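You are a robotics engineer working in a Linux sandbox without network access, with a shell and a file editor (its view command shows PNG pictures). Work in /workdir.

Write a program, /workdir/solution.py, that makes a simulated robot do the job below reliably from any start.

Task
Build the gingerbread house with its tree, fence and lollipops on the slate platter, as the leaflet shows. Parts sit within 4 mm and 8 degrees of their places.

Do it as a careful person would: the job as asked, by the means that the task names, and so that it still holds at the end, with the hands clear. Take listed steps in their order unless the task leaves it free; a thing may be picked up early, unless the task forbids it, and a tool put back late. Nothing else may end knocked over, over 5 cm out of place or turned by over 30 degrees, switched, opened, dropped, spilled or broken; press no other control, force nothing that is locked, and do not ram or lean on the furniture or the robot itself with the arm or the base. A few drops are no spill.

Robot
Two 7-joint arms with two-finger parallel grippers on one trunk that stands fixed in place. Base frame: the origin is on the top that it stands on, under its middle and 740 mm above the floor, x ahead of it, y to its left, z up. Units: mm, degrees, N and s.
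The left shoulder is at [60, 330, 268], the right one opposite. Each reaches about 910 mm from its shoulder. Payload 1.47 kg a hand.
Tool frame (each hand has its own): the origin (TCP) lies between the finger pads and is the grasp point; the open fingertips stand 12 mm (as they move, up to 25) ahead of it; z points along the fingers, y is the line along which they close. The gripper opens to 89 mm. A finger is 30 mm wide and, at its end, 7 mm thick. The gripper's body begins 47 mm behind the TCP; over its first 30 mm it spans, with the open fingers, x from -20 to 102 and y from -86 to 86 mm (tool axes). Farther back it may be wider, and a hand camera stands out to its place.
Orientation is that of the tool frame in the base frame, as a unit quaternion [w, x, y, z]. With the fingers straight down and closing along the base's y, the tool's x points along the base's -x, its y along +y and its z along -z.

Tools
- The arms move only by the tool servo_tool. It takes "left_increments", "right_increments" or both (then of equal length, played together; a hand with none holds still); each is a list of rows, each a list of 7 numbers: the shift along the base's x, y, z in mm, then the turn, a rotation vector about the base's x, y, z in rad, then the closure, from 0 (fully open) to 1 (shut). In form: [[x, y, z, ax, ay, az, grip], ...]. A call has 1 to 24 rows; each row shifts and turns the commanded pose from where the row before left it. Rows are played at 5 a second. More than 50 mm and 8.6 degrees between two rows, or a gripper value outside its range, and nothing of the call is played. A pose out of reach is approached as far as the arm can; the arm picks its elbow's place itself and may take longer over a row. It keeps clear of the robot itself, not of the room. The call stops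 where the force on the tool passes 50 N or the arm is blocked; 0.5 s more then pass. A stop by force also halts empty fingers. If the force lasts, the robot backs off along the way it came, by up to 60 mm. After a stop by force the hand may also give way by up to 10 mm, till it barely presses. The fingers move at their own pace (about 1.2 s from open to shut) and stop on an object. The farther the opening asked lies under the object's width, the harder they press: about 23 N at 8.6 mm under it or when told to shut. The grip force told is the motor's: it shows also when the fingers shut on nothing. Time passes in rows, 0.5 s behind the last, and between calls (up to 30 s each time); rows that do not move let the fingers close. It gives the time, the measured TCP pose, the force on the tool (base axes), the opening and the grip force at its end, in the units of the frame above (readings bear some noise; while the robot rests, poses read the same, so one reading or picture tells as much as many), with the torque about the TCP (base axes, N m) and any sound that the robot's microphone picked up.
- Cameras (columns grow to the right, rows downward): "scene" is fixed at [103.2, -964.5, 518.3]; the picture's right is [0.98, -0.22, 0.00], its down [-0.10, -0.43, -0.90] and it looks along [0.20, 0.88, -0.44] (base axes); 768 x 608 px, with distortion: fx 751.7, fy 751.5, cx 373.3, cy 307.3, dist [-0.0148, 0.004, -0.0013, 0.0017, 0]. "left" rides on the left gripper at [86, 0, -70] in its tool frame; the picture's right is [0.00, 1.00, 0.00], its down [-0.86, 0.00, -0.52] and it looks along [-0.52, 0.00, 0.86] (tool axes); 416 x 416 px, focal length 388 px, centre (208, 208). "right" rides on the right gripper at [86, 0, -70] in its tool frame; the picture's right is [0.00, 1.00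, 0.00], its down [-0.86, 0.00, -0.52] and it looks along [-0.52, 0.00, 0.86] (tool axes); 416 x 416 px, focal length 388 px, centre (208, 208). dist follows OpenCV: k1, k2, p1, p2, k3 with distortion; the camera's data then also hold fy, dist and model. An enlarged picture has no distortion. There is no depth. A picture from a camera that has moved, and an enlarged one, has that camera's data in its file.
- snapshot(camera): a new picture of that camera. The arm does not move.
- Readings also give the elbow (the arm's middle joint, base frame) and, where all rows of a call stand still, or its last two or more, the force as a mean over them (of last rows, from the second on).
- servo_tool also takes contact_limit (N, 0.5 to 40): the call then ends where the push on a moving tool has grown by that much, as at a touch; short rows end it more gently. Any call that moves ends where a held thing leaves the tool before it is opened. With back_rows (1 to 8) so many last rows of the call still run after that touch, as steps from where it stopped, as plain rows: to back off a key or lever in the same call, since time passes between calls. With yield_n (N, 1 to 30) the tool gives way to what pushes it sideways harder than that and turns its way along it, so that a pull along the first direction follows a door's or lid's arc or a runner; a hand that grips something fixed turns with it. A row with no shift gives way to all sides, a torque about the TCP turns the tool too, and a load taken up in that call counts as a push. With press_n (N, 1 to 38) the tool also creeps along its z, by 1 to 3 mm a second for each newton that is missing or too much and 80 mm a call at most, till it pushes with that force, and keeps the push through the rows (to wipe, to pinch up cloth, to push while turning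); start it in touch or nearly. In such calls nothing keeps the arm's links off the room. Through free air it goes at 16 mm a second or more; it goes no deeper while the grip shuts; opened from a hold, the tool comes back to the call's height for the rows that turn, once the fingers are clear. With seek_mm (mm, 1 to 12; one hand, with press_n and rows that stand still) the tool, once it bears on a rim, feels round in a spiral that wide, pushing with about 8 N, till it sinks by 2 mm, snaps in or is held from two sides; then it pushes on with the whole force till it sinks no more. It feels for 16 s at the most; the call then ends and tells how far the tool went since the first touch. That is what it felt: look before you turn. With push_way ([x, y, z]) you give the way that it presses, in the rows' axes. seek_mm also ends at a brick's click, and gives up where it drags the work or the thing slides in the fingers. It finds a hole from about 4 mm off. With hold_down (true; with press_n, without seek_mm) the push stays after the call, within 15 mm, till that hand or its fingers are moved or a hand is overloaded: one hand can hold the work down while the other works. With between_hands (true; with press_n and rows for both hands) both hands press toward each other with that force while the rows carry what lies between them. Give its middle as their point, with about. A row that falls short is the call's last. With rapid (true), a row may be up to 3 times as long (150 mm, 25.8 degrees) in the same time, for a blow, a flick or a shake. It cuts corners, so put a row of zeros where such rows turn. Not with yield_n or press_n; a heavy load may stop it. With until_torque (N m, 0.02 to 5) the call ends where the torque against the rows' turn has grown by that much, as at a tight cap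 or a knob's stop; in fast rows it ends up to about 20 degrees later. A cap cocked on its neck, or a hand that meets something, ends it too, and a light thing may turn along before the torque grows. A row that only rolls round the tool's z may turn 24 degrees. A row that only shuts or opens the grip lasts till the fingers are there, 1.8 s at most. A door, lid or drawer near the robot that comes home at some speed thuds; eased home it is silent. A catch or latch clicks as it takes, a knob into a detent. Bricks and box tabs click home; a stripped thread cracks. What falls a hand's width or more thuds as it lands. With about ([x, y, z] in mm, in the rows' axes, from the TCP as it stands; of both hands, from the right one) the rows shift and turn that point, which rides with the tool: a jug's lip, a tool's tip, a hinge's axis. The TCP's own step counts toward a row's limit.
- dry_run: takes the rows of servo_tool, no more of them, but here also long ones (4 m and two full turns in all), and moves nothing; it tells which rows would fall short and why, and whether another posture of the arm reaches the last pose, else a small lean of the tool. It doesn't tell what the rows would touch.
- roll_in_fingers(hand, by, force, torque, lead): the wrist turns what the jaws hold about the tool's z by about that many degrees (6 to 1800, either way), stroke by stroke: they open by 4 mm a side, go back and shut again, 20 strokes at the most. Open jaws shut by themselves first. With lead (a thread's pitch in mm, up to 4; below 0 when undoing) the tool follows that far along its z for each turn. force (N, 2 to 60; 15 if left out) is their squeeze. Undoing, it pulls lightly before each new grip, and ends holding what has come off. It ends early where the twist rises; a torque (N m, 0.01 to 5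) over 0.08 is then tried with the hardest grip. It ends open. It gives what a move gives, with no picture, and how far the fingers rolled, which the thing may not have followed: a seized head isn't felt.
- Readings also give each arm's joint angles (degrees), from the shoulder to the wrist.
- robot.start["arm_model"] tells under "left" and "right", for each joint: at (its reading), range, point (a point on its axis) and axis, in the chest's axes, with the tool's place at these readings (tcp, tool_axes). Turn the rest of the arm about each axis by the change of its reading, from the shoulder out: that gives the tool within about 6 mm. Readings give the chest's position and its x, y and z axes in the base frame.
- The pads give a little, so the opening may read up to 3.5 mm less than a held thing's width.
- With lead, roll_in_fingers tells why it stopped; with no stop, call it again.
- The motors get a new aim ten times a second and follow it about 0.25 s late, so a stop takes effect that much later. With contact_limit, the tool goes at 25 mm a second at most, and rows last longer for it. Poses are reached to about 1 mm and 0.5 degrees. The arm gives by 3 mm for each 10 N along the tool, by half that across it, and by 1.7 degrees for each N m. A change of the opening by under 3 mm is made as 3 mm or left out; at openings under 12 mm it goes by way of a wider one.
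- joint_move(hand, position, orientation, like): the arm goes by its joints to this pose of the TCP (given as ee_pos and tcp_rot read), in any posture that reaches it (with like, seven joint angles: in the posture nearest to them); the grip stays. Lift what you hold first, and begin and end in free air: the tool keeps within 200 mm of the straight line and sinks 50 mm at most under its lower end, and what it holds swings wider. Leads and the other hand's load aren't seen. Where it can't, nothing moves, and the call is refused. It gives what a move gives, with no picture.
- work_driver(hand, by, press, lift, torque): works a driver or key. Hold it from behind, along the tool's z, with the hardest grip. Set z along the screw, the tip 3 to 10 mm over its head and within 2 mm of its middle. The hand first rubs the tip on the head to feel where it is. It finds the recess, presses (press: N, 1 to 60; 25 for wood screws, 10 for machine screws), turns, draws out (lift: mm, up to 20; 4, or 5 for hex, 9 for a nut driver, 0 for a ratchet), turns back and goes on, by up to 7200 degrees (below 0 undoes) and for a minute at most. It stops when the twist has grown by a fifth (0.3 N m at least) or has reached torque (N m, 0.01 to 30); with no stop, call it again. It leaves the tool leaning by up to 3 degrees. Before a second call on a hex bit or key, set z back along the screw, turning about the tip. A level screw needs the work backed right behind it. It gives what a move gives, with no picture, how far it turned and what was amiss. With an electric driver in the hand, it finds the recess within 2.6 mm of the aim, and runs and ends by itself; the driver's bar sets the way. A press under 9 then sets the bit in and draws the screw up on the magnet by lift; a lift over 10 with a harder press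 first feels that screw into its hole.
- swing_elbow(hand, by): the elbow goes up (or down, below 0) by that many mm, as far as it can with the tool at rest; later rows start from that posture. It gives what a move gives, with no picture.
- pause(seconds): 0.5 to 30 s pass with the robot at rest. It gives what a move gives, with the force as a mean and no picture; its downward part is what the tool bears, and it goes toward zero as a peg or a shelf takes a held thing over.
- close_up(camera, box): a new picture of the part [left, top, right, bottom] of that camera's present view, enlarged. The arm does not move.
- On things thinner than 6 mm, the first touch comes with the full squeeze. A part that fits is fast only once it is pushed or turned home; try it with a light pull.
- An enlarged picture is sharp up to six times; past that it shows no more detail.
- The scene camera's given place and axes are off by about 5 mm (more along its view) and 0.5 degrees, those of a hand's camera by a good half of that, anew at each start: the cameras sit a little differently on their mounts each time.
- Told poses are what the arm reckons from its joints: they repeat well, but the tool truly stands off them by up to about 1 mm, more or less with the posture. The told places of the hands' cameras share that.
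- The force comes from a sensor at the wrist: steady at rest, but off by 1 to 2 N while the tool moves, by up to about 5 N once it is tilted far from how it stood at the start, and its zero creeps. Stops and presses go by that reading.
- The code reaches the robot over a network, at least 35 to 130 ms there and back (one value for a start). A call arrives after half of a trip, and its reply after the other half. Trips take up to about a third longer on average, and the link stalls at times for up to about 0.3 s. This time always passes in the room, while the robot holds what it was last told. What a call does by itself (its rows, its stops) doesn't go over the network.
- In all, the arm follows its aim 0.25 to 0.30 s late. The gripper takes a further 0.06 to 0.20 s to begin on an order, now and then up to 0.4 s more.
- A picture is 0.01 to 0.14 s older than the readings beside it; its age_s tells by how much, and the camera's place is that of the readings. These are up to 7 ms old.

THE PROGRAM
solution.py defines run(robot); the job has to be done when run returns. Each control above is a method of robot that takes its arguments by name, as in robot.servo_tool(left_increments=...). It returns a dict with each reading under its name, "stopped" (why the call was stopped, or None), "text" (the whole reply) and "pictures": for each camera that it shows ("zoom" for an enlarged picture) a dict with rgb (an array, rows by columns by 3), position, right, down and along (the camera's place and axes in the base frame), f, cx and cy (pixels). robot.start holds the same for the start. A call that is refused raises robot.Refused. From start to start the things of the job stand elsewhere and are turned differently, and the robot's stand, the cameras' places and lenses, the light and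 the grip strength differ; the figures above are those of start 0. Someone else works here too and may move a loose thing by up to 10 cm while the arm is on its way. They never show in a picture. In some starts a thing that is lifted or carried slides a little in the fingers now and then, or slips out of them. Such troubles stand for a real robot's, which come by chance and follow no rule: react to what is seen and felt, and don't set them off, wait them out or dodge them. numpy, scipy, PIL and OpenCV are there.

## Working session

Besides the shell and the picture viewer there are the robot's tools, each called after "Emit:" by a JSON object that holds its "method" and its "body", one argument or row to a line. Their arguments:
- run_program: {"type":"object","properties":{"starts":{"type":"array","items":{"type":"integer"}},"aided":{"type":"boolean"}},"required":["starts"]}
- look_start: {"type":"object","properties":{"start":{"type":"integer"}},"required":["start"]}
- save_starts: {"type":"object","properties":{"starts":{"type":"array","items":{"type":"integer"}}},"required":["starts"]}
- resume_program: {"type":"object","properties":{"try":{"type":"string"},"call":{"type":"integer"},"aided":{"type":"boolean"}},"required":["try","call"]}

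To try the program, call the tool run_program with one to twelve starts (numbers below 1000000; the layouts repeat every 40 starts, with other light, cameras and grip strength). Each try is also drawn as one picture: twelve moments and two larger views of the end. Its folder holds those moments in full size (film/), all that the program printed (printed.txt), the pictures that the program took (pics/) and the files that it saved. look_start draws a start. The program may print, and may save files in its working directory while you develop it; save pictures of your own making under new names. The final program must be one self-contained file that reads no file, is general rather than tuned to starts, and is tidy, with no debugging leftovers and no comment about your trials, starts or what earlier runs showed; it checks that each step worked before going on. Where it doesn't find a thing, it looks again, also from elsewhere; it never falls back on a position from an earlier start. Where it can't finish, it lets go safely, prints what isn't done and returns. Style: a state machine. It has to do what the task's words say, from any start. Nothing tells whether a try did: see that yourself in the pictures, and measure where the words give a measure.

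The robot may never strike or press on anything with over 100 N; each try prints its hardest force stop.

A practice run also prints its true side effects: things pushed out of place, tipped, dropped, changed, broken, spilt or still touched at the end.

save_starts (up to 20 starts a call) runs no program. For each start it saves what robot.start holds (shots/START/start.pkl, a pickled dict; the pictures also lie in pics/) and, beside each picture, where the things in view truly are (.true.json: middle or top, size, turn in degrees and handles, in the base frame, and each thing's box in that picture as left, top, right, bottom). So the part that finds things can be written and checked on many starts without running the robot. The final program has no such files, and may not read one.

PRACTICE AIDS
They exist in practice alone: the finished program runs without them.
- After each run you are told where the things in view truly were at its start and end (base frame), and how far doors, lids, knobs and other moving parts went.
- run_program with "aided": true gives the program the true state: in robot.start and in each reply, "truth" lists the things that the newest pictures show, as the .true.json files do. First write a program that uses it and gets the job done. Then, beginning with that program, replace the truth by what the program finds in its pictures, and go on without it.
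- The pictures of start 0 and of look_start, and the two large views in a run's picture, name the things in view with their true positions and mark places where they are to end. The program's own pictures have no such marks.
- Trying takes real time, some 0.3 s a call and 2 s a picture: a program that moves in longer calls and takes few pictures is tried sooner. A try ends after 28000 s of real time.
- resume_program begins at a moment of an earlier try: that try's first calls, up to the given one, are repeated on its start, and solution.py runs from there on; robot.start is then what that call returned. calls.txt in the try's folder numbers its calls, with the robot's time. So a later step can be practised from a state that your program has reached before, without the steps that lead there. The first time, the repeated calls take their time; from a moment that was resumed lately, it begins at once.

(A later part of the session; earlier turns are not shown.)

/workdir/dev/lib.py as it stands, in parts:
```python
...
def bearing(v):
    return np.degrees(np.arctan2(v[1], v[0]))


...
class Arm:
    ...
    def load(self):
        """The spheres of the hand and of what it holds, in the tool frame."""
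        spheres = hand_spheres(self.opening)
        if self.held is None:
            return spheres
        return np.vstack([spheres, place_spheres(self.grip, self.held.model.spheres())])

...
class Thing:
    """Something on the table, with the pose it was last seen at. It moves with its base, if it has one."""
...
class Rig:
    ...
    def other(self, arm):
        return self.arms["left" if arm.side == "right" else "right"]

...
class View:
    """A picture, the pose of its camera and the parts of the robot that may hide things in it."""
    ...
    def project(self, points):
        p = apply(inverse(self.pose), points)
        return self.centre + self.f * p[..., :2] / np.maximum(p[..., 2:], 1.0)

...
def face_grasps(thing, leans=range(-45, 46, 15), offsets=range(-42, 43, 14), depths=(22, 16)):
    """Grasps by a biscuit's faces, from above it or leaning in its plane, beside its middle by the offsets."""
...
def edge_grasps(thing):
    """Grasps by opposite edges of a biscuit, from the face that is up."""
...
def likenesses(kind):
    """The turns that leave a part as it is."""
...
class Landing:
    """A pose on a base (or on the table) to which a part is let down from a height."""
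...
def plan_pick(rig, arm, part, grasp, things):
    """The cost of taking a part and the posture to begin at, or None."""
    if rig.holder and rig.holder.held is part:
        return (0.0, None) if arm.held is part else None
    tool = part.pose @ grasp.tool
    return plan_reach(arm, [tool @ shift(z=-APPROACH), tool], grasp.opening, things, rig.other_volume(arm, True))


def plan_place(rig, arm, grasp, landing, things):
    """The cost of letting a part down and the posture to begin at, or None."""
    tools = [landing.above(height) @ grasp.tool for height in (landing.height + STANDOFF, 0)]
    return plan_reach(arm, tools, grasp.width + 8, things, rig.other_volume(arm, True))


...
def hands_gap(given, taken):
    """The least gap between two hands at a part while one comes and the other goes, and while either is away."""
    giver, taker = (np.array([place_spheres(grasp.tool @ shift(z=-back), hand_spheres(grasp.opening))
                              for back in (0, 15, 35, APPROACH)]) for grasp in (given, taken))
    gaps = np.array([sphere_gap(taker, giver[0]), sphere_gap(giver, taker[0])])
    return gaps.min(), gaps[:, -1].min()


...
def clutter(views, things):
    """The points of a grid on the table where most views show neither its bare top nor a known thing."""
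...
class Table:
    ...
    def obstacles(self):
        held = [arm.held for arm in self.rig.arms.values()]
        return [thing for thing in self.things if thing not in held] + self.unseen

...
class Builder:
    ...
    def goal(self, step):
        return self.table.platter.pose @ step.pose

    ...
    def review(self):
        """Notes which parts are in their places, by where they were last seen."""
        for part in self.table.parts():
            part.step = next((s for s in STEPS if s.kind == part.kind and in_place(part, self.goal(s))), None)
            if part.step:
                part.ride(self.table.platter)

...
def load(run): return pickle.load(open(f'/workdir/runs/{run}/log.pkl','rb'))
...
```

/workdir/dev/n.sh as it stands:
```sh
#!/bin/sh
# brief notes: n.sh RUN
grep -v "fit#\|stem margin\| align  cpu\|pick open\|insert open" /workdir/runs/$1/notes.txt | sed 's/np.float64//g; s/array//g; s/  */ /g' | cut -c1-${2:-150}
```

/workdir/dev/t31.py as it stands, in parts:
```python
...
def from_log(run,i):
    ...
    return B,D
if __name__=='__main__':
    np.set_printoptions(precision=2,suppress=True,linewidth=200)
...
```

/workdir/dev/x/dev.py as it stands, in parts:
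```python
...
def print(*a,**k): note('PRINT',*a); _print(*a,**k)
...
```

```bash
cd /workdir/dev; sed -n 72,145p src/02_parts.py; sed -n 181,256p src/02_parts.py; cat > t50.py <<'E'
from t31 import *
np.set_printoptions(precision=2,suppress=True,linewidth=200)
def last_state(run,call):
    D=load(run); return max(i for i,l in enumerate(D['log']) if l['call']<=call)
def state_after(run,call):
    """Builder with the things as known just after the given call (next picture's list)."""
    D=load(run); i=min(i for i,l in enumerate(D['log']) if l['call']>call)
    return from_log(run,i)
def fallen_state(run,fit):
    D=load(run); F=D['fits'][fit]; B,D=from_log(run,F['views'][-1]); T=B.table
    old=T.things; T.things=[Thing(k,p) for k,p in F['things']]
    B.review()
    return B,D,T.things[0]
if __name__=='__main__':
  for run,fit in [('044_start21',114),('044_start21',119),('044_start21',149),('044_start14',16)]:
    B,D,part=fallen_state(run,fit); rig,T=B.rig,B.table; things=T.obstacles(); step=B.step
    print(run,fit,part.kind,part.middle,step.name)
    opts=edge_grasps(part); print(' edge grasps',len(opts))
    landings=[Landing(step.kind,B.goal(step)@l,step.height,T.platter) for l in likenesses(step.kind)]
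    rest=[t for t in things if t is not part]
    for giver in rig.arms.values():
        taker=rig.other(giver)
        picks=[g for g in opts if plan_pick(rig,giver,part,g,things)]
        tk=face_grasps(part,depths=[20])
        fit_=[(t,g) for t in tk for g in picks if hands_gap(g,t)[0]>8 and hands_gap(g,t)[1]>46]
        pl=[t for t in tk if any(plan_place(rig,taker,t,l,rest) for l in landings)]
        print('  giver',giver.side,'picks',len(picks),'taken',len(tk),'fitting',len(fit_),'placeable',len(pl),'both',len([1 for t,g in fit_ if t in pl]))
E
python3 t50.py
```

```text
class Biscuit:
    """A flat shape in the x-z plane, given by the half of its outline on the +x side."""

    HALF_THICKNESS, BEVEL, CELL, BORDER = 3.0, 0.7, 0.25, 12.0
    colour = "biscuit"

    def __init__(self, half):
        self.outline = np.array(half + [(-x, z) for x, z in half[::-1] if x > 0], float)
        self.bounds = [(x, y, z) for x, z in self.outline for y in (-self.HALF_THICKNESS, self.HALF_THICKNESS)]
        self.low = self.outline.min(0) - self.BORDER
        self.high = self.outline.max(0) + self.BORDER
        columns, rows = np.round((self.high - self.low) / self.CELL).astype(int) + 1
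        inside = np.zeros((rows, columns), np.uint8)
        cv2.fillPoly(inside, [np.round((self.outline - self.low) / self.CELL).astype(np.int32)], 1)
        self.field = self.CELL * (cv2.distanceTransform(1 - inside, cv2.DIST_L2, 5)
                                  - cv2.distanceTransform(inside, cv2.DIST_L2, 5))

    def flat_distance(self, xz):
        near = np.clip(xz, self.low, self.high)
        cell = ((near - self.low) / self.CELL + 0.5).astype(int)
        beyond = xz - near
        return self.field[cell[..., 1], cell[..., 0]] + np.hypot(beyond[..., 0], beyond[..., 1])

    def distance(self, points):
        flat = self.flat_distance(points[..., ::2])
        off = np.abs(points[..., 1]) - self.HALF_THICKNESS
        inside = np.minimum(np.maximum(flat, off), 0)
        return np.hypot(np.maximum(flat, 0), np.maximum(off, 0)) + inside

    def edges(self):
        corners = np.insert(self.outline, 1, 0, axis=1)
        ways = unit(np.roll(corners, -1, axis=0) - corners)
        outs = np.cross(Y, ways)
        depth = self.HALF_THICKNESS - self.BEVEL
        rows = []
        for i, (a, t, out) in enumerate(zip(corners, ways, outs)):
            for c in along_line(a, corners[(i + 1) % len(corners)], 2.5):
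                for side in (-Y, Y):
                    rows.append(edge(c - self.BEVEL * out + depth * side, t, out + side, 45, self.BEVEL))
            if dot(ways[i - 1], out) > 0.1:
                middle, spread = unit(out + outs[i - 1]), angle_between(out, outs[i - 1]) / 2
                c = a - middle * self.BEVEL / np.cos(np.radians(min(spread, 60)))
                rows += [edge(c + y * Y, Y, middle, spread, self.BEVEL) for y in (-1.5, 0, 1.5)]
        return rows


class Model:
    """The solids of one thing in its own frame."""

    def __init__(self, *solids):
        self.solids = solids
        bounds = np.vstack([solid.bounds for solid in solids])
        self.low, self.high = bounds.min(0), bounds.max(0)
        self.edges = {}
        for solid in solids:
            if solid.colour:
                self.edges[solid.colour] = np.array([*self.edges.get(solid.colour, []), *solid.edges()])

    def distance(self, points):
        return np.min([solid.distance(points) for solid in self.solids], axis=0)

    def filling(self, colour, count):
        """Points spread through the solids of one colour."""
        points = np.random.default_rng(0).uniform(self.low, self.high, (12 * count, 3))
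        inside = np.min([solid.distance(points) for solid in self.solids if solid.colour == colour], axis=0) < 0
        return points[inside][:count]

    def spheres(self):
        """Spheres (x, y, z, radius) that trace the thing while it is carried."""
        rows = np.vstack(list(self.edges.values()))
        rows = rows[::max(1, len(rows) // 60)]
        return np.column_stack([rows[:, :3], rows[:, 10]])


GABLE = [(30.6, 0), (32.4, 4), (32.4, 29), (39.6, 29), (39.6, 4), (41.4, 0), (50, 0), (50, 37),
         (51.3, 42), (59.2, 53.3), (54.2, 56.9), (49.9, 52.3), (0, 87)]
BRANCHES = [(28, 0), (28, 8), (18, 24), (22.5, 24), (13, 43), (16.7, 43)]
STRIPES = [-50, *np.linspace(-44.55, 44.55, 12), 50]
GUMDROP = Turned([(3, 8), (13, 7.8), (18, 4.5)], "gumdrop", turn(X, -90))

MODELS = {
    "platter": Model(Block((0, 0, SLATE_TOP / 2), (170.6, 250.6, SLATE_TOP), 1.5, "slate"), *icing(),
                     *[Turned([(0, 11.2), (7, 10.5), (MOUND_HEIGHT, 7.5)], "icing", shift(*m)) for m in MOUNDS]),
    "wall rack": rack(4),
    "garden rack": rack(3, *[Turned([(RACK_FLOOR, 9), (23.5, 9)], None, shift(-57, y)) for y in (-30, 30)]),
    "stick rest": Model(Block((0, 0, 3), (80, 26, 6)), *[Block((x, 0, 6), (10, 26, 12)) for x in (-30, 30)]),
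    "wall": Model(Biscuit([(50, 0), (50, 56), (41.4, 56), (39.6, 52), (39.6, 27), (32.4, 27), (32.4, 52),
                           (30.6, 56)])),
    "door gable": Model(Biscuit([(6, 36.5), (11, 28.4), (11, 0)] + GABLE)),
    "back gable": Model(Biscuit(GABLE)),
    "forked tree": Model(Biscuit(BRANCHES + [(9.4, 58), (5.5, 58), (3.7, 54), (3.7, 29)])),
    "pointed tree": Model(Biscuit([(3.7, 31), (3.7, 4), (5.5, 0)] + BRANCHES + [(1.6, 74)])),
    "fence": Model(Biscuit([(35, 0), (35, 28), (28, 35), (21, 28), (14, 35), (7, 28), (0, 35)])),
    "roof": Model(Biscuit([(54, -29.5), (54, 29.5)]), GUMDROP),
    "candy stick": Model(*[Turned([(a, 6), (b, 6)], colour)
                           for a, b, colour in zip(STRIPES, STRIPES[1:], itertools.cycle(("white", "candy")))]),
    "lollipop": Model(Block((0, 0, 0), [2 * BALL_RADIUS] * 3, BALL_RADIUS, "candy"),
                      Turned([(-STEM_LENGTH, 1.0), (2 - STEM_LENGTH, 2.25), (-BALL_RADIUS, 2.25)], "white")),
    "leaflet": Model(Block((0, 0, 163), (2, 420, 326), 0.0, "paper")),
    "trunk": Model(Turned([(0, 57), (85, 57)]), Block((-28, 0, 97), (196, 52, 28)),
                   Turned([(0, 20), (900, 20)], None, shift(-10, 0, 105) @ turn(Y, -17))),
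    "arm foot": Model(Turned([(0, 64), (12, 64)])),
    "finger": Model(Block((0, 3.6, -23), (31, 8, 47)), Block((0, 9, -36), (20, 10, 48))),
}


def roof_place(side):
    """The roof panel on the left (1) or right (-1) slope, its eave near the gables' hooks."""
    return shift(*(HOUSE + 87 * Z)) @ turn(X, -side * ROOF_PITCH) @ shift(0, side * 31.0, 3) @ turn(X, 90)


ACROSS = turn(Z, 90)
FLIPS = [np.eye(4), turn(Z, 180)]


def look_alikes(kind):
    """The turns, the first of them none, that leave a part's outline nearly as it is."""
    if kind in ("wall", "fence"):
        return [np.eye(4), shift(z=MODELS[kind].high[2]) @ turn(Y, 180)]
    return FLIPS if kind == "roof" else [np.eye(4)]


# How the kit is packed: the biscuits of each rack, channel by channel.
PACKING = {"wall rack": ["back gable", "door gable", "wall", "wall"],
           "garden rack": ["pointed tree", "forked tree", "fence"]}
CHANNELS = [shift(RACK_PITCH * (1.5 - i), 0, RACK_FLOOR) @ ACROSS for i in range(4)]


class Step:
    """A step of the leaflet: a kind of part, its pose on the platter and the height it is let down from."""

    def __init__(self, name, kind, pose, height):
        self.name, self.kind, self.pose, self.height = name, kind, pose, height


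STEPS = [
    Step("right wall", "wall", shift(*(HOUSE - 36 * Y)), 13),
    Step("left wall", "wall", shift(*(HOUSE + 36 * Y)), 13),
    Step("back gable", "back gable", shift(*(HOUSE + 36 * X)) @ ACROSS, 63),
    Step("door gable", "door gable", shift(*(HOUSE - 36 * X)) @ ACROSS, 63),
    Step("left roof", "roof", roof_place(1), 14),
    Step("right roof", "roof", roof_place(-1), 14),
    Step("candy stick", "candy stick", shift(*(HOUSE + 94.5 * Z)) @ turn(Y, 90), 14),
    Step("forked tree", "forked tree", shift(*TREE) @ ACROSS, 13),
    Step("pointed tree", "pointed tree", shift(*TREE), 65),
    Step("fence", "fence", shift(*FENCE) @ ACROSS, 13),
    Step("left lollipop", "lollipop", shift(*(MOUNDS[0] + STEM_LENGTH * Z)), 19),
    Step("right lollipop", "lollipop", shift(*(MOUNDS[1] + STEM_LENGTH * Z)), 19),
]
KIT = collections.Counter(step.kind for step in STEPS)
044_start21 114 pointed tree [ 330.2  -475.98    3.05] pointed tree
 edge grasps 174
  giver left picks 0 taken 74 fitting 0 placeable 13 both 0
  giver right picks 60 taken 74 fitting 1420 placeable 0 both 0
044_start21 119 pointed tree [ 284.38 -489.37    3.06] pointed tree
 edge grasps 174
  giver left picks 0 taken 74 fitting 0 placeable 13 both 0
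  giver right picks 114 taken 74 fitting 2724 placeable 0 both 0
044_start21 149 pointed tree [ 317.16 -484.38    3.06] pointed tree
 edge grasps 174
  giver left picks 0 taken 74 fitting 0 placeable 13 both 0
  giver right picks 112 taken 74 fitting 3024 placeable 0 both 0
044_start14 16 wall [246.86 -24.66   3.  ] left wall
 edge grasps 138
  giver left picks 72 taken 96 fitting 2232 placeable 96 both 2232
  giver right picks 72 taken 96 fitting 2232 placeable 82 both 1592
```

```bash
cd /workdir/dev; cat t16.py; python3 t16.py 044_start14 116 127 left | cut -c1-220; cat src/05_rig.py
```

```text
from lib import *
import pickle,sys
np.set_printoptions(precision=1,suppress=True,linewidth=200)
D=pickle.load(open('/workdir/runs/%s/log.pkl'%sys.argv[1],'rb'))
a,b=int(sys.argv[2]),int(sys.argv[3])
for i in range(a,b):
    n,arg,r=D['calls'][i]
    if isinstance(r,str): print(i,n,r); continue
    side=arg.get('hand') or ('left' if 'left_increments' in arg else 'right' if 'right_increments' in arg else arg.get('camera') or sys.argv[4])
    w,x,y,z=r.get(side+'_tcp_rot',[1,0,0,0]); R=Rotation.from_quat([x,y,z,w]).as_matrix()
    print(i,n,side,r.get('time'),r.get(side+'_ee_pos'),'z',np.round(R[:,2],2).tolist(),'y',np.round(R[:,1],2).tolist(),'F',r.get(side+'_contact_force'),r.get(side+'_width'),r.get(side+'_finger_force'),r.get('stopped'),[l for l in r.get('text','').split('\n') if 'sound' in l.lower() or 'heard' in l.lower()])
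for l in D['log']:
    if a-8<=l['call']<=b+3:
        print(l['call'],l['name'],[(t['name'],t.get('middle') or t.get('top'),t.get('tilt')) for t in l['truth'] or [] if 'lolli' in t['name']],[(p[:3,3],p[:3,2]*100) for k,p,s in l['things'] if k=='lollipop'])
116 joint_move left 258.0 [365.0, -154.9, 98.6] z [-0.02, 0.25, -0.97] y [0.47, -0.85, -0.23] F [-0.2, -0.5, 0.5] 66.0 0.1 None []
117 pause left 259.4 [365.3, -154.5, 98.7] z [-0.02, 0.24, -0.97] y [0.47, -0.85, -0.22] F [-0.3, -0.1, 0.2] 66.5 0.0 None []
118 snapshot left None None z [0.0, 0.0, 1.0] y [0.0, 1.0, 0.0] F None None None None []
119 servo_tool left 260.4 [365.4, -152.6, 84.9] z [-0.02, 0.24, -0.97] y [0.47, -0.86, -0.22] F [-0.8, -0.4, 0.4] 66.5 0.1 None []
120 servo_tool left 264.7 [362.8, -139.3, 31.5] z [-0.02, 0.24, -0.97] y [0.46, -0.86, -0.22] F [-0.5, -0.1, 0.3] 66.0 0.2 None []
121 servo_tool left 266.4 [363.7, -139.8, 33.4] z [-0.02, 0.24, -0.97] y [0.46, -0.86, -0.23] F [-0.9, 0.6, 3.2] 55.2 2.2 None []
122 servo_tool left 267.6 [363.1, -139.1, 61.0] z [-0.02, 0.24, -0.97] y [0.46, -0.86, -0.22] F [-0.2, 0.0, 0.0] 55.2 1.4 None []
123 dry_run left None None z [0.0, 0.0, 1.0] y [0.0, 1.0, 0.0] F None None None None []
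124 servo_tool left 273.4 [208.8, -91.1, 84.4] z [-0.35, -0.6, -0.71] y [0.74, 0.29, -0.61] F [0.2, 0.6, 0.2] 55.2 2.2 None []
125 servo_tool left 276.7 [230.5, 17.1, 74.6] z [0.0, -0.71, -0.7] y [0.0, 0.7, -0.71] F [0.0, -0.5, 0.7] 54.0 0.0 None []
126 servo_tool left 277.8 [230.7, 17.2, 74.6] z [0.0, -0.71, -0.7] y [0.0, 0.7, -0.71] F [-0.5, -0.7, 0.5] 61.9 0.0 None []
108 search left wall [('orange lollipop', None, 80), ('orange lollipop', None, 80)] [(array([ 208.8, -395.6,    9.6]), array([89.3, 42.7, 14.5])), (array([ 149.6, -580.4,    9.5]), array([-81.2,  55.6,  17.8]))]
112 search left wall [('orange lollipop', None, 80), ('orange lollipop', None, 80)] [(array([ 208.8, -395.6,    9.6]), array([89.3, 42.7, 14.5])), (array([ 149.6, -580.4,    9.5]), array([-81.2,  55.6,  17.8]))]
119 approach left wall [('orange lollipop', None, 80), ('orange lollipop', None, 80)] [(array([ 208.8, -396.2,    9.7]), array([89.4, 42.4, 14.6])), (array([ 149.6, -580.4,    9.5]), array([-81.2,  55.6,  17.8]))]
# ----------------------------------------------------------------------------- motion


class Trouble(Exception):
    """A step did not work."""


class NoWay(Trouble):
    """An arm can't get where it is to go."""


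PARKED = {"left": shift(360, 380, 400) @ turn(Z, 170) @ POINTING_DOWN,
          "right": shift(300, -520, 400) @ turn(Z, 170) @ POINTING_DOWN}
SLACK_GRIP = 1.0    # a lesser squeeze means that the fingers are empty
MAX_ROWS = 24


def increment(start, end, count=1):
    """The shift and turn of each of so many rows that lead from one pose to another."""
    return (np.concatenate([(end - start)[:3, 3], rotation_vector(start, end)]) / count).tolist()


class Rig:
    """The robot's controls, with the state of both arms kept up to date."""

    def __init__(self, robot):
        self.robot = robot
        self.arms = {side: Arm(robot.start, side) for side in ("left", "right")}
        self.parking, self.parked_volume = {}, {}
        for side, arm in self.arms.items():
            options = arm.postures(PARKED[side])
            self.parking[side] = options[np.argmin(arm.awkwardness(options))]
            self.parked_volume[side] = arm.volume(hand_spheres(FULL_OPENING), self.parking[side])

    @property
    def holder(self):
        """The arm that holds a part, or None."""
        return next((arm for arm in self.arms.values() if arm.held is not None), None)

    def other(self, arm):
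        return self.arms["left" if arm.side == "right" else "right"]

    def other_volume(self, arm, parked=False):
        other = self.other(arm)
        return self.parked_volume[other.side] if parked else other.volume(other.load())

    def call(self, control, **arguments):
        try:
            reply = getattr(self.robot, control)(**arguments)
        except self.robot.Refused as refusal:
            raise NoWay(f"{control} was refused: {refusal}")
        for arm in self.arms.values():
            arm.read(reply)
        if self.holder and self.holder.squeeze < SLACK_GRIP:
            raise Trouble("the part has left the fingers")
        return reply["stopped"]

    def rest(self, seconds=0.8):
        self.call("pause", seconds=seconds)

    def jaws(self, arm, opening):
        arm.closure = float(np.clip(1 - opening / FULL_OPENING, 0, 1))
        self.call("servo_tool", **{arm.side + "_increments": [[0, 0, 0, 0, 0, 0, arm.closure]]})

    def glide(self, arm, tools, pace=25.0, **options):
        """Straight moves through tool poses, at most pace mm a row. Tells why it stopped, or None."""
        rows = []
        for a, b in zip([arm.tool, *tools], tools):
            distance, angle = gap(a, b)
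            count = int(np.ceil(max(distance / pace, angle / 7.5, 1)))
            rows += [increment(a, b, count) + [arm.closure]] * count
        for first in range(0, len(rows), MAX_ROWS):
            stopped = self.call("servo_tool", **{arm.side + "_increments": rows[first:first + MAX_ROWS]}, **options)
            if stopped:
                return stopped
        return None

    def move(self, arm, tools, pace=25.0):
        """Like glide, through free air."""
        stopped = self.glide(arm, tools, pace)
        if stopped or gap(arm.tool, tools[-1])[0] > 6:
            raise Trouble(f"the {arm.side} arm fell short: {stopped}")

    def swing(self, arm, posture):
        """A move by the joints, in halves where the tool would stray far from a straight line."""
        tips = np.array([arm.tool_at(q)[:3, 3] for q in np.linspace(arm.joints, posture, 9)])
        astray = np.linalg.norm(tips - np.linspace(tips[0], tips[-1], 9), axis=1).max()
        if astray > 120 or tips[:, 2].min() < min(tips[0, 2], tips[-1, 2]) - 25:
            self.swing(arm, (arm.joints + posture) / 2)
        tool = arm.tool_at(posture)
        x, y, z, w = Rotation.from_matrix(tool[:3, :3]).as_quat().tolist()
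        stopped = self.call("joint_move", hand=arm.side, position=tool[:3, 3].tolist(),
                            orientation=[w, x, y, z], like=posture.tolist())
        if stopped:
            raise Trouble(f"the {arm.side} arm was stopped: {stopped}")

    def travel(self, arm, posture, things):
        """Brings an arm to a posture, clear of everything."""
        for detour in range(4):
            route = plan_route(arm, posture, things, self.other_volume(arm), detour)
            if route is None:
                break
            try:
                for stop in route:
                    if arm.astray(stop) > 4:
                        self.swing(arm, stop)
                    if arm.astray(stop) > 45:
                        raise NoWay("the arm chose another posture")
                return
            except NoWay:
                continue
        arm.shunned.append(posture)
        raise NoWay(f"no free way for the {arm.side} arm")

    def can_follow(self, arm, tools):
        """Whether the robot tells that the arm gets through the tool poses."""
        stops = [arm.tool, *tools[::-1][::len(tools) // MAX_ROWS + 1][::-1]]
        rows = [increment(a, b) + [arm.closure] for a, b in zip(stops, stops[1:])]
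        try:
            return "fall short" not in self.robot.dry_run(**{arm.side + "_increments": rows})["text"]
        except self.robot.Refused:
            return False

    def carry(self, arm, posture, things):
        """Like travel, but where it can, slowly and low: the parts are brittle and lightly held."""
        situation = arm, posture, things, self.other_volume(arm)
        routes = itertools.chain(itertools.islice(plan_low_routes(*situation), 4), plan_high_routes(*situation))
        tools = next((tools for tools in routes if self.can_follow(arm, tools)), None)
        self.move(arm, tools or [moved(arm.tool, 50 * Z)], 20)
        if not tools or arm.astray(posture) > 70:
            self.travel(arm, posture, things)

    def park(self, arm, things):
        """Takes an arm out of the way; the other one goes first where it bars the way."""
        other = self.other(arm)
        if arm.astray(self.parking[arm.side]) > 45:
            try:
                self.travel(arm, self.parking[arm.side], things)
            except NoWay:
                self.travel(other, self.parking[other.side], things)
                self.travel(arm, self.parking[arm.side], things)
```

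```bash
cd /workdir; grep -h -B3 "pick open" runs/04*/notes.txt runs/03[6-9]*/notes.txt | grep "==\|pick open" | awk '/==/{n=$4" "$5" w"$10$11} /pick open/{print n, $5,$7}' | sed 's/left //; s/right //' | awk '{k=$0; sub(/ [^ ]* [^ ]*$/,"",k); a[k]=a[k]" "$NF} END{for(k in a) print k":"a[k]}' | cut -c1-260; ls runs | head -70 | tr '\n' ' '; grep -il "broke" runs/*/*.txt | head
```

```text
pointed tree w54HANDOVER: 5.6
door gable w6: 26.2 5.4 4.6 5.2 4.5 26.0 26.7 23.3 23.9 3.4 5.0 6.4 5.4 26.7 6.8 26.5 3.6 23.9 5.6 5.3 4.0 26.2 25.9 5.5 23.7 25.9 3.7 4.4
door gable w68HANDOVER: 3.0
lollipop w19: 2.3 3.6 2.8 3.6 2.9 2.9 2.5 2.7 2.6 2.6 3.6 3.1 3.2 2.7 3.4 3.2 2.6 2.5 2.1 3.1 2.1 1.9 3.0 3.1 2.8 2.6 3.5 2.4 2.8 3.1 2.8 2.2 2.3 8.6 2.2 2.3 2.6 2.7 4.4 2.2 2.2 2.0 2.9 3.4 3.9 2.1 3.0 2.3 3.8 3.0 2.9 2.9 2.0 2.3 2.7 2.0
lollipop w19RELAY: 3.2 0.1 2.8 2.2 2.3 2.3 3.0 0.1 0.1 0.1 0.0 12.1 2.4 2.5 2.4 2.6 1.6 11.7 3.9 9.3
forked tree w6HANDOVER: 5.5
pointed tree w6HANDOVER: 4.6
forked tree w44HANDOVER: 0.0 0.0 4.3 0.1 0.0 5.0 0.0 0.1 0.1
forked tree w6: 26.9 4.1 27.6 27.2 7.4 26.7 27.1 24.7 5.4 6.8 27.3 4.2 5.7 27.1 5.3 5.0 26.9 27.2 4.6 27.5 27.4 4.5 27.6 6.7 7.4 5.8 6.5
back gable w6: 6.5 26.7 5.5 4.8 6.7 5.2 26.3 26.2 23.8 4.1 5.3 5.5 5.3 5.2 4.4 4.3 23.1 4.7 4.8 4.8 26.5 26.7 4.9 7.0 6.7 23.5 26.0 3.4 4.4
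back gable w68HANDOVER: 0.1
roof w16: 5.3 3.2 8.0 4.1 4.7 4.7 4.9 4.9 4.3 3.7 3.9 4.5 3.8 5.2 3.6 4.4 3.6 6.4 3.9 3.2 3.3 4.3 4.9 3.8 3.0 4.0 4.0 4.6 4.6 4.7 5.3 3.6 4.9 4.8 5.2 4.2 0.0 4.6 4.5 3.4 6.0 5.6 4.8 4.4 4.1 3.8 3.4 3.6 6.1 6.2 4.2 6.7 4.7 4.1 3.9 4.6 3.3 3.8 3.9 3.9 5.3 4.8 4.
pointed tree w57HANDOVER: 3.9
wall w56HANDOVER: 3.3 2.2 0.0 0.2 0.1 0.8 0.0 0.1 0.5 2.0 2.6 2.6
lollipop w4RELAY: 26.4
fence w: 27.7 5.3 4.8 0.2 6.3 5.3 5.5 27.6 27.2 24.1 5.5 5.5 5.3 26.7 5.0 4.5 4.4 27.3 25.5 26.7 4.8 5.8 4.5 5.0 24.3 26.9 3.6 3.9 5.9
wall w6HANDOVER: 26.3
pointed tree w6: 26.7 4.8 5.1 5.2 5.6 26.4 27.2 23.7 4.2 5.7 5.4 5.4 5.5 4.2 6.0 5.4 26.1 5.3 4.9 4.5 23.4 23.9 26.7 3.9 4.6
candy stick w12: 10.4 4.6 4.4 5.2 11.1 10.1 11.1 10.0 3.1 4.6 6.0 6.0 11.1 10.7 11.5 4.9 11.0 10.4 2.9 3.3 11.3 4.0 4.1 4.0 10.7 4.6 5.9
wall w6: 5.7 7.6 5.7 6.3 26.6 4.7 26.8 5.8 26.2 26.6 25.1 6.3 23.3 23.6 20.1 3.9 6.3 4.4 5.6 5.3 4.9 5.4 4.4 4.1 5.8 5.8 4.1 5.0 7.2 5.0 4.4 4.7 23.7 5.8 7.3 7.0 6.0 5.4 5.8 4.1 6.7 26.6 26.5 7.3 5.5 5.4 26.4 7.3 26.9 4.8 23.3 23.6 26.4 26.4 4.3 3.3 23.2 4.3
back gable w71HANDOVER: 1.9 3.0
002_start1 004_start0 005_start0 006_start0 007_start0 008_start0 008_start1 008_start10 008_start12 008_start13 008_start14 008_start18 008_start2 008_start26 008_start29 008_start3 008_start8 009_start0 009_start3 010_start0 010_start1 010_start10 010_start12 010_start2 010_start3 010_start4 010_start5 011_start0 011_start3 011_start5 011_start6 012_start10 013_start10 014_start10 015_start10 016_start10 017_start10 018_start10 019_start0 019_start10 019_start3 019_start4 020_start10 021_start10 022_start0 023_start0 024_start0 025_start1 025_start10 025_start2 025_start4 026_start4 027_start4 028_start4 029_start4 030_start4 031_start4 032_start16 032_start2 032_start22 032_start29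 034_start29 035_start29 036_start16 036_start2 036_start22 036_start29 037_start0 037_start1 037_start4 
```

```bash
cd /workdir/dev; sh n.sh 044_start21 170 | grep -v "low carry\|check misfit" | head -28;  echo -----; sh n.sh 044_start17 170 | grep -v "low carry\|check misfit" | tail -42; echo ----; sh n.sh 044_start13 170 | grep -v "low carry\|check misfit" | grep -A14 "PRINT pointed tree: the part has left"; sh n.sh 044_start15 170 | grep -B6 -A8 "does not sit"
```

```text
 0 0 DROPS {'right wall': 0.14, 'left wall': 0.75, 'left roof': 0.73, 'right roof': 0.17, 'candy stick': 0.47, 'forked tree': 0.74, 'pointed tree': 0.68, 'fence': 0.73, '
 50 109 survey cpu 35
 50 109 == right wall right cost 0.4 width 6 
 60 140 INJECTED DROP at [375.1 -93.1 68.6] fall 41
 61 141 PRINT right wall: the part has left the fingers
 77 172 fallen#5 wall (([338.3, -89.6, 7.2]), ([-0.1, -0. , 1. ]), ([-1. , -0. , -0.1])) cpu 3
 77 172 TRUTH off 38 gingerbread side wall [395.0, -51.0, 36.0] tilt 0
 77 172 == right wall right cost 1.8 width 6 
 108 221 choose cpu 14
 108 221 == left wall left cost 2.7 width 56 HANDOVER
 115 249 PRINT left wall: the fingers did not get to the part
 131 276 choose cpu 15
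 131 276 == left wall left cost 2.7 width 56 HANDOVER
 141 308 PRINT left wall: the fingers closed on nothing
 164 359 PRINT left wall: the part had to be nudged
 177 385 fallen#23 wall (([337.8, -47. , 3.1]), ([ 0., -0., 1.]), ([-1., -0., 0.])) cpu 3
 177 385 TRUTH off 45 gingerbread side wall [342.0, -92.0, 3.0] tilt 90
 177 385 choose cpu 12
 177 385 == left wall left cost 2.5 width 56 HANDOVER
 189 425 INJECTED DROP at [256.5 1.2 72.8] fall 45
 190 426 PRINT left wall: the part has left the fingers
 206 457 fallen#30 wall (([247.2, -7.9, 3.1]), ([-0., -0., 1.]), ([-0.1, -1. , -0. ])) cpu 2
 206 457 TRUTH off 99 gingerbread side wall [338.0, -47.0, 3.0] tilt 90
 206 457 choose cpu 14
 206 457 == left wall left cost 2.8 width 56 HANDOVER
 218 493 REFUSED joint_move it found no way there; nothing moved
 229 510 hand_over open 5.6 squeeze 5.3 cpu 1
 254 548 == back gable right cost 0.3 width 6 
-----
 516 917 PRINT fence: the part has left the fingers
 535 955 fallen#76 fence (([ 334.2, -236.2, 28.3]), ([ 1., -0., 0.]), ([-0., -0., 1.])) cpu 2
 535 955 TRUTH off 95 fence biscuit [360.0, -328.0, 26.0] tilt 0
 535 955 TRUTH off 123 orange lollipop [494.0, -340.0, 6.0] tilt 80
 535 955 == fence left cost 0.3 width 6 
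 572 1016 == left lollipop right cost 2.3 width 19 
 608 1076 == right lollipop right cost 2.9 width 19 
 615 1089 PRINT right lollipop: the part is not where it was
 628 1119 fallen#93 lollipop (([ 495.4, -342.4, 6.6]), ([1. , 0.2, 0. ]), ([ 0.2, -1. , 0.2])) cpu 4
 628 1119 == right lollipop right cost 1.9 width 19 
 638 1148 INJECTED DROP at [ 290.1 -185.4 61.5] fall 35
 639 1149 PRINT right lollipop: the part has left the fingers
 656 1183 fallen#99 lollipop (([ 273.8, -191.5, 6.6]), ([ 1. , -0.1, 0. ]), ([-0.1, -1. , 0.2])) cpu 5
 656 1183 TRUTH off 4 pointed tree biscuit [404.0, -191.0, 49.0] tilt 0
 656 1183 TRUTH off 266 orange lollipop [494.0, -340.0, 6.0] tilt 80
 656 1183 search cpu 8
 656 1183 choose cpu 23
 656 1183 == right lollipop left cost 4.2 width 19 RELAY
 665 1230 PRINT right lollipop: the fingers did not get to the part
 681 1257 TRUTH off 4 pointed tree biscuit [404.0, -191.0, 49.0] tilt 0
 688 1278 PRINT right lollipop: the part had to be nudged
 704 1308 fallen#108 lollipop (([ 273.9, -191.7, 6.6]), ([ 1. , -0.1, 0. ]), ([-0.1, -1. , 0.2])) cpu 5
 704 1308 TRUTH off 4 pointed tree biscuit [404.0, -191.0, 49.0] tilt 0
 704 1308 choose cpu 23
 704 1308 == right lollipop left cost 4.3 width 19 RELAY
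 713 1356 PRINT right lollipop: the fingers did not get to the part
 730 1390 TRUTH off 4 pointed tree biscuit [404.0, -191.0, 49.0] tilt 0
 730 1390 choose cpu 22
 730 1390 == right lollipop left cost 4.4 width 19 RELAY
 739 1431 PRINT right lollipop: the fingers did not get to the part
 755 1459 TRUTH off 4 pointed tree biscuit [404.0, -191.0, 49.0] tilt 0
 762 1481 PRINT right lollipop: the part had to be nudged
 777 1508 fallen#121 lollipop (([ 273.9, -191.6, 6.6]), ([ 1. , -0.1, 0. ]), ([-0.1, -1. , 0.2])) cpu 5
 777 1508 TRUTH off 4 pointed tree biscuit [404.0, -191.0, 49.0] tilt 0
 777 1508 choose cpu 23
 777 1508 == right lollipop right cost 4.4 width 19 RELAY
 783 1548 PRINT right lollipop: the fingers did not get to the part
 800 1580 TRUTH off 4 pointed tree biscuit [404.0, -191.0, 49.0] tilt 0
 800 1580 choose cpu 24
 800 1580 == right lollipop left cost 5.3 width 19 RELAY
 817 1639 == right lollipop left cost 1.9 width 19 
 879 1741 PRINT The house is built.
----
 564 1064 PRINT pointed tree: the part has left the fingers
 581 1092 fallen#84 pointed tree (([ 349.8, -259.8, 6.7]), ([-0. , 0.2, 1. ]), ([-1. , 0.2, -0. ])) cpu 2
 581 1092 TRUTH off 146 pointed tree biscuit [454.0, -355.0, 45.0] tilt 0
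 587 1120 PRINT pointed tree: the part had to be nudged
 602 1147 fallen#88 pointed tree (([ 309.5, -264.3, 6.6]), ([-0.1, 0.2, 1. ]), ([-1. , -0.1, -0.1])) cpu 2
 602 1147 TRUTH off 42 pointed tree biscuit [351.0, -261.0, 6.0] tilt 93
 609 1178 PRINT pointed tree: the part had to be nudged
 625 1212 fallen#93 pointed tree (([ 265.8, -277.7, 3. ]), ([-0., -0., 1.]), ([-1. , -0.3, -0. ])) cpu 2
 625 1212 TRUTH off 46 pointed tree biscuit [310.0, -265.0, 6.0] tilt 93
 625 1212 search cpu 10
 625 1212 == pointed tree left cost 4.6 width 54 HANDOVER
 648 1265 hand_over open 6.1 squeeze 5.7 cpu 0
 682 1322 == fence right cost 1.5 width 6 
 714 1367 choose cpu 40
 714 1367 == left lollipop left cost 2.1 width 19 RELAY
 229 426 PRINT left roof: the part has left the fingers
 245 454 fallen#30 roof (([376.2, 26.1, 19.6]), ([0. , 0.3, 1. ]), ([ 0.1, 1. , -0.3])) cpu 3
 245 454 TRUTH off 291 gingerbread roof panel [113.0, -97.0, 11.0] tilt 0
 245 454 == left roof right cost 0.6 width 16 
 258 490 low carry n 22 fall mean 60 max 89 astray 60
 292 536 check misfit 3.6 1.0 cpu 3
 292 536 PRINT left roof: the part does not sit right
 306 573 == right roof right cost 4.9 width 16 
 317 597 low carry n 31 fall mean 46 max 90 astray 136
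 340 625 check misfit 1.8 0.7 cpu 1
 340 625 == candy stick left cost 0.3 width 12 
 353 659 low carry n 34 fall mean 68 max 129 astray 32
 374 683 check misfit 0.6 0.1 cpu 0
 374 683 == forked tree left cost 1.7 width 6 
 385 702 low carry n 14 fall mean 40 max 42 astray 12
```

```bash
cd /workdir/dev; sed -i 's/^for l in D\[.log.\]:/for l in []:/' t16.py; (python3 t16.py 044_start17 660 666 left; python3 t16.py 044_start17 683 689 left; python3 t16.py 044_start17 710 714 left;python3 t16.py 044_start17 736 740 left; python3 t16.py 044_start17 780 784 right;python3 t16.py 044_start17 806 812 left) | grep -v "pause\|snapshot\|dry_run" | cut -c1-260; grep -n "^def \|^[A-Z_]* =" src/03_arm.py | head -30; sed -n '/^def hand_spheres/,/^def place/p' src/03_arm.py
```

```text
660 joint_move left 1223.4 [285.7, -199.9, 98.0] z [-0.22, -0.13, -0.97] y [-0.5, 0.86, -0.0] F [-0.2, -0.4, 0.1] 28.8 0.0 None []
663 servo_tool left 1226.7 [278.3, -204.2, 83.3] z [-0.22, -0.13, -0.97] y [-0.5, 0.87, -0.0] F [-0.5, 0.0, 0.1] 28.8 0.1 None []
664 servo_tool left 1230.1 [269.5, -208.7, 40.5] z [-0.23, -0.12, -0.96] y [-0.49, 0.87, 0.01] F [-0.7, 0.7, 2.0] 28.8 0.1 stopped in row 14 (left hand): the force on the tool changed by as much as was asked; the commanded pose now lies on the row's line, as f
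665 servo_tool left 1231.2 [269.4, -208.5, 40.5] z [-0.23, -0.13, -0.96] y [-0.5, 0.87, 0.0] F [-0.3, -0.4, 0.1] 36.9 0.1 None []
683 servo_tool left 1265.3 [359.8, 380.4, 400.1] z [0.0, -0.0, -1.0] y [-0.17, -0.98, -0.0] F [-0.4, -0.4, 0.2] 0.0 22.5 None []
684 joint_move left 1266.9 [482.7, 87.4, 298.6] z [0.0, 0.01, -1.0] y [-0.72, -0.7, -0.01] F [-0.6, 0.1, 0.4] 0.0 22.8 None []
685 joint_move left 1269.3 [281.5, -238.9, 104.6] z [0.0, -0.0, -1.0] y [-0.99, -0.15, -0.0] F [-0.9, -0.3, 0.1] 0.0 23.0 None []
686 servo_tool left 1273.9 [282.3, -239.1, 36.8] z [-0.01, 0.0, -1.0] y [-0.99, -0.15, 0.01] F [-0.5, 0.3, 0.9] 0.0 22.9 stopped in row 18 (left hand): the force on the tool changed by as much as was asked; the commanded pose now lies on the row's line, as far
687 servo_tool left 1278.0 [281.4, -240.2, 176.9] z [-0.0, 0.0, -1.0] y [-0.99, -0.15, 0.0] F [-0.2, 0.0, 0.0] 0.0 22.8 None []
688 joint_move left 1280.5 [472.7, 93.1, 330.2] z [0.01, 0.01, -1.0] y [-0.71, -0.7, -0.01] F [-0.6, 0.0, 0.5] 0.0 22.2 None []
711 servo_tool left 1352.9 [278.7, -203.9, 83.3] z [-0.23, -0.13, -0.97] y [-0.5, 0.87, 0.0] F [0.0, 0.0, 0.0] 28.8 0.0 None []
712 servo_tool left 1356.3 [270.2, -209.1, 40.2] z [-0.22, -0.13, -0.97] y [-0.5, 0.87, -0.0] F [-0.8, -0.1, 1.1] 28.8 0.1 stopped in row 14 (left hand): the force on the tool changed by as much as was asked; the commanded pose now lies on the row's line, as f
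713 servo_tool left 1357.8 [269.4, -208.9, 40.3] z [-0.22, -0.13, -0.97] y [-0.5, 0.87, -0.0] F [-0.5, -0.1, 0.0] 36.9 0.1 None []
737 servo_tool left 1427.5 [279.8, -203.9, 83.1] z [-0.23, -0.13, -0.97] y [-0.49, 0.87, 0.0] F [-0.7, -0.2, 0.1] 28.8 0.1 None []
738 servo_tool left 1431.0 [269.2, -209.3, 40.0] z [-0.22, -0.13, -0.97] y [-0.49, 0.87, -0.0] F [-0.9, 0.5, 2.2] 28.8 0.1 stopped in row 14 (left hand): the force on the tool changed by as much as was asked; the commanded pose now lies on the row's line, as f
739 servo_tool left 1432.1 [269.6, -208.1, 39.7] z [-0.23, -0.13, -0.97] y [-0.49, 0.87, 0.0] F [-0.4, -0.2, 0.3] 36.9 0.0 None []
781 servo_tool right 1544.2 [281.7, -201.9, 83.1] z [-0.23, -0.12, -0.97] y [0.48, -0.88, -0.0] F [0.1, 1.0, -0.5] 28.8 0.1 None []
782 servo_tool right 1547.6 [272.1, -207.3, 40.2] z [-0.23, -0.13, -0.96] y [0.48, -0.88, 0.0] F [0.0, 0.4, 0.4] 29.1 0.0 stopped in row 14 (right hand): the force on the tool changed by as much as was asked; the commanded pose now lies on the row's line, as f
783 servo_tool right 1548.7 [272.1, -207.4, 40.1] z [-0.23, -0.13, -0.96] y [0.48, -0.88, 0.0] F [0.1, 0.8, -0.6] 36.9 0.1 None []
807 servo_tool left 1618.5 [265.1, -225.3, 83.3] z [-0.05, 0.2, -0.98] y [-0.24, 0.95, 0.21] F [-1.1, -0.2, 0.3] 26.7 0.1 None []
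808 servo_tool left 1621.9 [262.7, -214.5, 29.7] z [-0.05, 0.2, -0.98] y [-0.24, 0.95, 0.21] F [-1.2, 0.7, 3.7] 27.3 1.2 None []
809 servo_tool left 1623.9 [263.0, -214.3, 30.9] z [-0.05, 0.21, -0.98] y [-0.24, 0.95, 0.22] F [-1.6, 1.0, 6.3] 21.3 12.1 None []
810 servo_tool left 1625.7 [262.5, -214.3, 58.1] z [-0.05, 0.2, -0.98] y [-0.24, 0.95, 0.21] F [-1.1, 0.1, 0.1] 18.0 3.5 None []
3:FULL_OPENING = 89.0
5:POINTING_DOWN = turn(Y, 180)
6:CAMERA_MOUNT = shift(86, 0, -70) @ turn(Y, -31.2) @ turn(Z, 90)
9:def tip_reach(opening):
14:def hand_spheres(opening):
33:def place_spheres(pose, spheres):
37:def lowest(spheres):
41:def sphere_gap(a, b):
def hand_spheres(opening):
    """Spheres (x, y, z, radius) in the tool frame that fill the hand; the fingers come first."""
    half, tip = opening / 2, tip_reach(opening)
    rows = []
    for s in (-1, 1):
        rows += [(x, s * (half + 3.5), tip - z, 3.5) for x in (-11.5, -4, 4, 11.5) for z in (3.5, 10.5)]
        rows += [(x, s * (half + 6.5), tip - z, 6.5) for x in (-8.5, 0, 8.5) for z in (18, 28, 38)]
    for s in (-1, 1):
        rows += [(x, s * (half + y), tip - z, 8) for x in (-7, 7) for y, z in ((10, 45), (24, 60))]
        rows += [(0, s * (0.8 * half + 43), -45 - 0.4 * half, 12)]
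        rows += [(0, s * 27, -67, 26), (0, s * 22, -100, 31), (0, s * 12, -132, 38)]
    rows += [(0, 0, -67, 26), (0, 0, -170, 43), (0, 0, -210, 43), (0, 0, -250, 45)]
    rows += [(-46, 0, -103, 25), (62, 0, -107, 10), (93, 0, -82, 23)]
    return np.array(rows, float)


FINGER_SPHERES, HAND_SPHERES = 34, len(hand_spheres(FULL_OPENING))


def place_spheres(pose, spheres):
```

```bash
cd /workdir/dev; cat > t51.py <<'E'
from t31 import *
np.set_printoptions(precision=1,suppress=True,linewidth=200)
D=load('044_start17'); prev=None
for i,l in enumerate(D['log']):
    p=[p for k,p,s in l['things'] if k=='platter']
    if p and (prev is None or np.abs(p[0]-prev)[:3,3].max()>0.7): prev=p[0]; print(i,l['call'],l['name'],p[0][:3,3],round(bearing(p[0][:3,0]),2),p[0][:3,2]*57.3)
print([ (t['name'],t['centre']) for t in D['log'][-30]['truth'] if 'platter' in t['name'] or 'lolli' in t['name']])
i=[i for i,l in enumerate(D['log']) if l['call']>=662][0]; print(i,D['log'][i]['call'],[(p[:3,3],p[:3,2]) for k,p,s in D['log'][i+1]['things'] if k=='lollipop'])
cv2.imwrite('m1.png',np.hstack([cv2.resize(D['log'][j]['picture']['rgb'][...,::-1],(620,620),interpolation=cv2.INTER_CUBIC) for j in (i,i+1)]))
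E
python3 t51.py
```

```text
6 24 survey  [ 369.  -116.4   -0.1] 1.31 [-0.1  0.  57.3]
10 39 survey  [ 367.8 -115.4   -0.1] 1.49 [-0.1  0.  57.3]
35 137 align back gable [ 366.8 -115.2   -0.1] 1.37 [-0.3  0.2 57.3]
44 171 align door gable [ 368.2 -115.7   -0. ] 1.47 [-0.3  0.2 57.3]
69 289 approach right roof [ 369.4 -114.5   -0.3] 1.42 [-0.3  0.1 57.3]
72 306 align right roof [ 367.6 -114.9   -0.4] 1.48 [-0.3  0.1 57.3]
91 376 approach candy stick [ 367.8 -115.7   -0.6] 1.47 [-0.2  0.1 57.3]
117 489 align pointed tree [ 368.5 -115.    -0.6] 1.53 [-0.2  0.1 57.3]
131 559 align fence [ 367.6 -115.1   -0.5] 1.48 [-0.2  0.1 57.3]
140 593 align left lollipop [ 368.4 -115.2   -0.4] 1.46 [-0.2 -0.  57.3]
156 663 approach right lollipop [ 369.3 -114.9   -0.5] 1.44 [-0.2 -0.1 57.3]
188 836 align right lollipop [ 368.4 -115.7   -0.7] 1.51 [-0.2 -0.1 57.3]
[('slate platter', [367.0, -115.0, 12.0]), ('orange lollipop', [273.0, -191.0, 6.0]), ('orange lollipop', [303.0, -31.0, 38.0])]
156 663 [(array([304.9, -31.5,  54.2]), array([0., 0., 1.])), (array([ 270.3, -208.2,    9.5]), array([-0.1, -1. ,  0.2]))]
```

View /workdir/dev/m1.png

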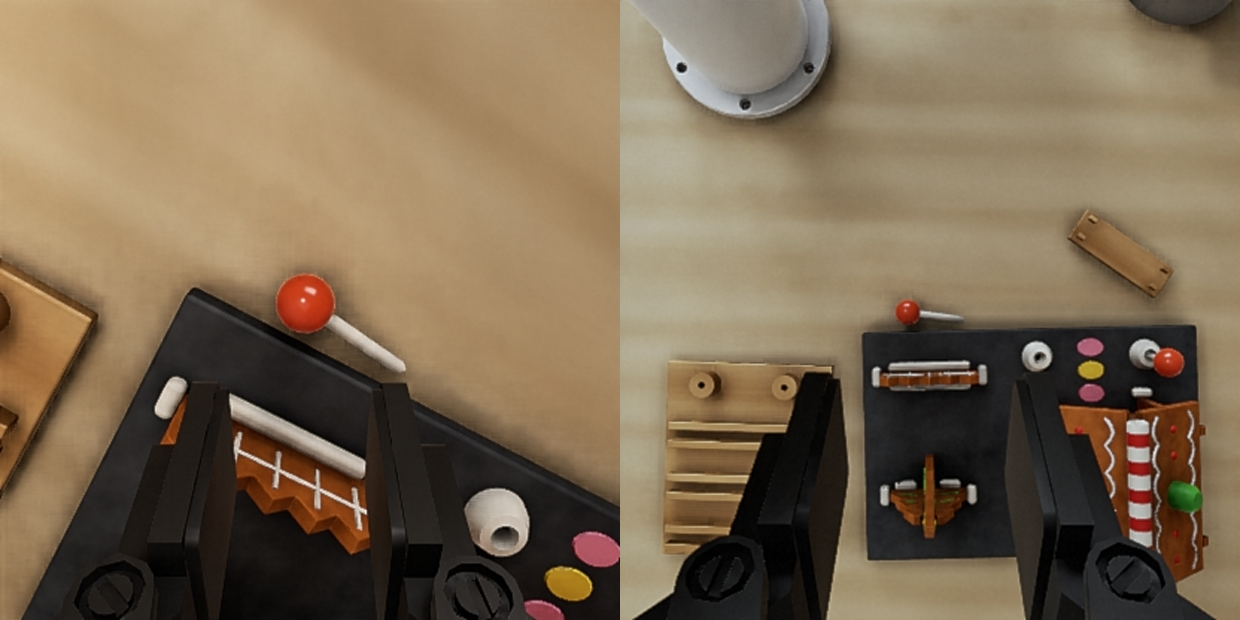

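```bash
cd /workdir/dev; cat > t52.py <<'E'
from t31 import *
import sys
ims=[]
for run in sys.argv[1:]:
    B,D=from_log(run,20); T=B.table; row=[]
    for j in (0,1):
        l=D['log'][j]; v=View(l['picture'],B.rig.arms[l['side']],B.rig.arms.values())
        im=cv2.resize(l['picture']['rgb'][...,::-1],None,fx=1.0,fy=1.0)
        for p in v.project(T.clutter.astype(float)):
            cv2.circle(im,(int(p[0]),int(p[1])),1,(255,0,0),-1)
        row.append(im)
    ims.append(np.vstack(row)); print(run,len(T.clutter))
cv2.imwrite('m1.png',np.hstack(ims))
E
python3 t52.py 044_start14 044_start21 044_start15
```

```text
044_start14 599
044_start21 525
044_start15 2024
```

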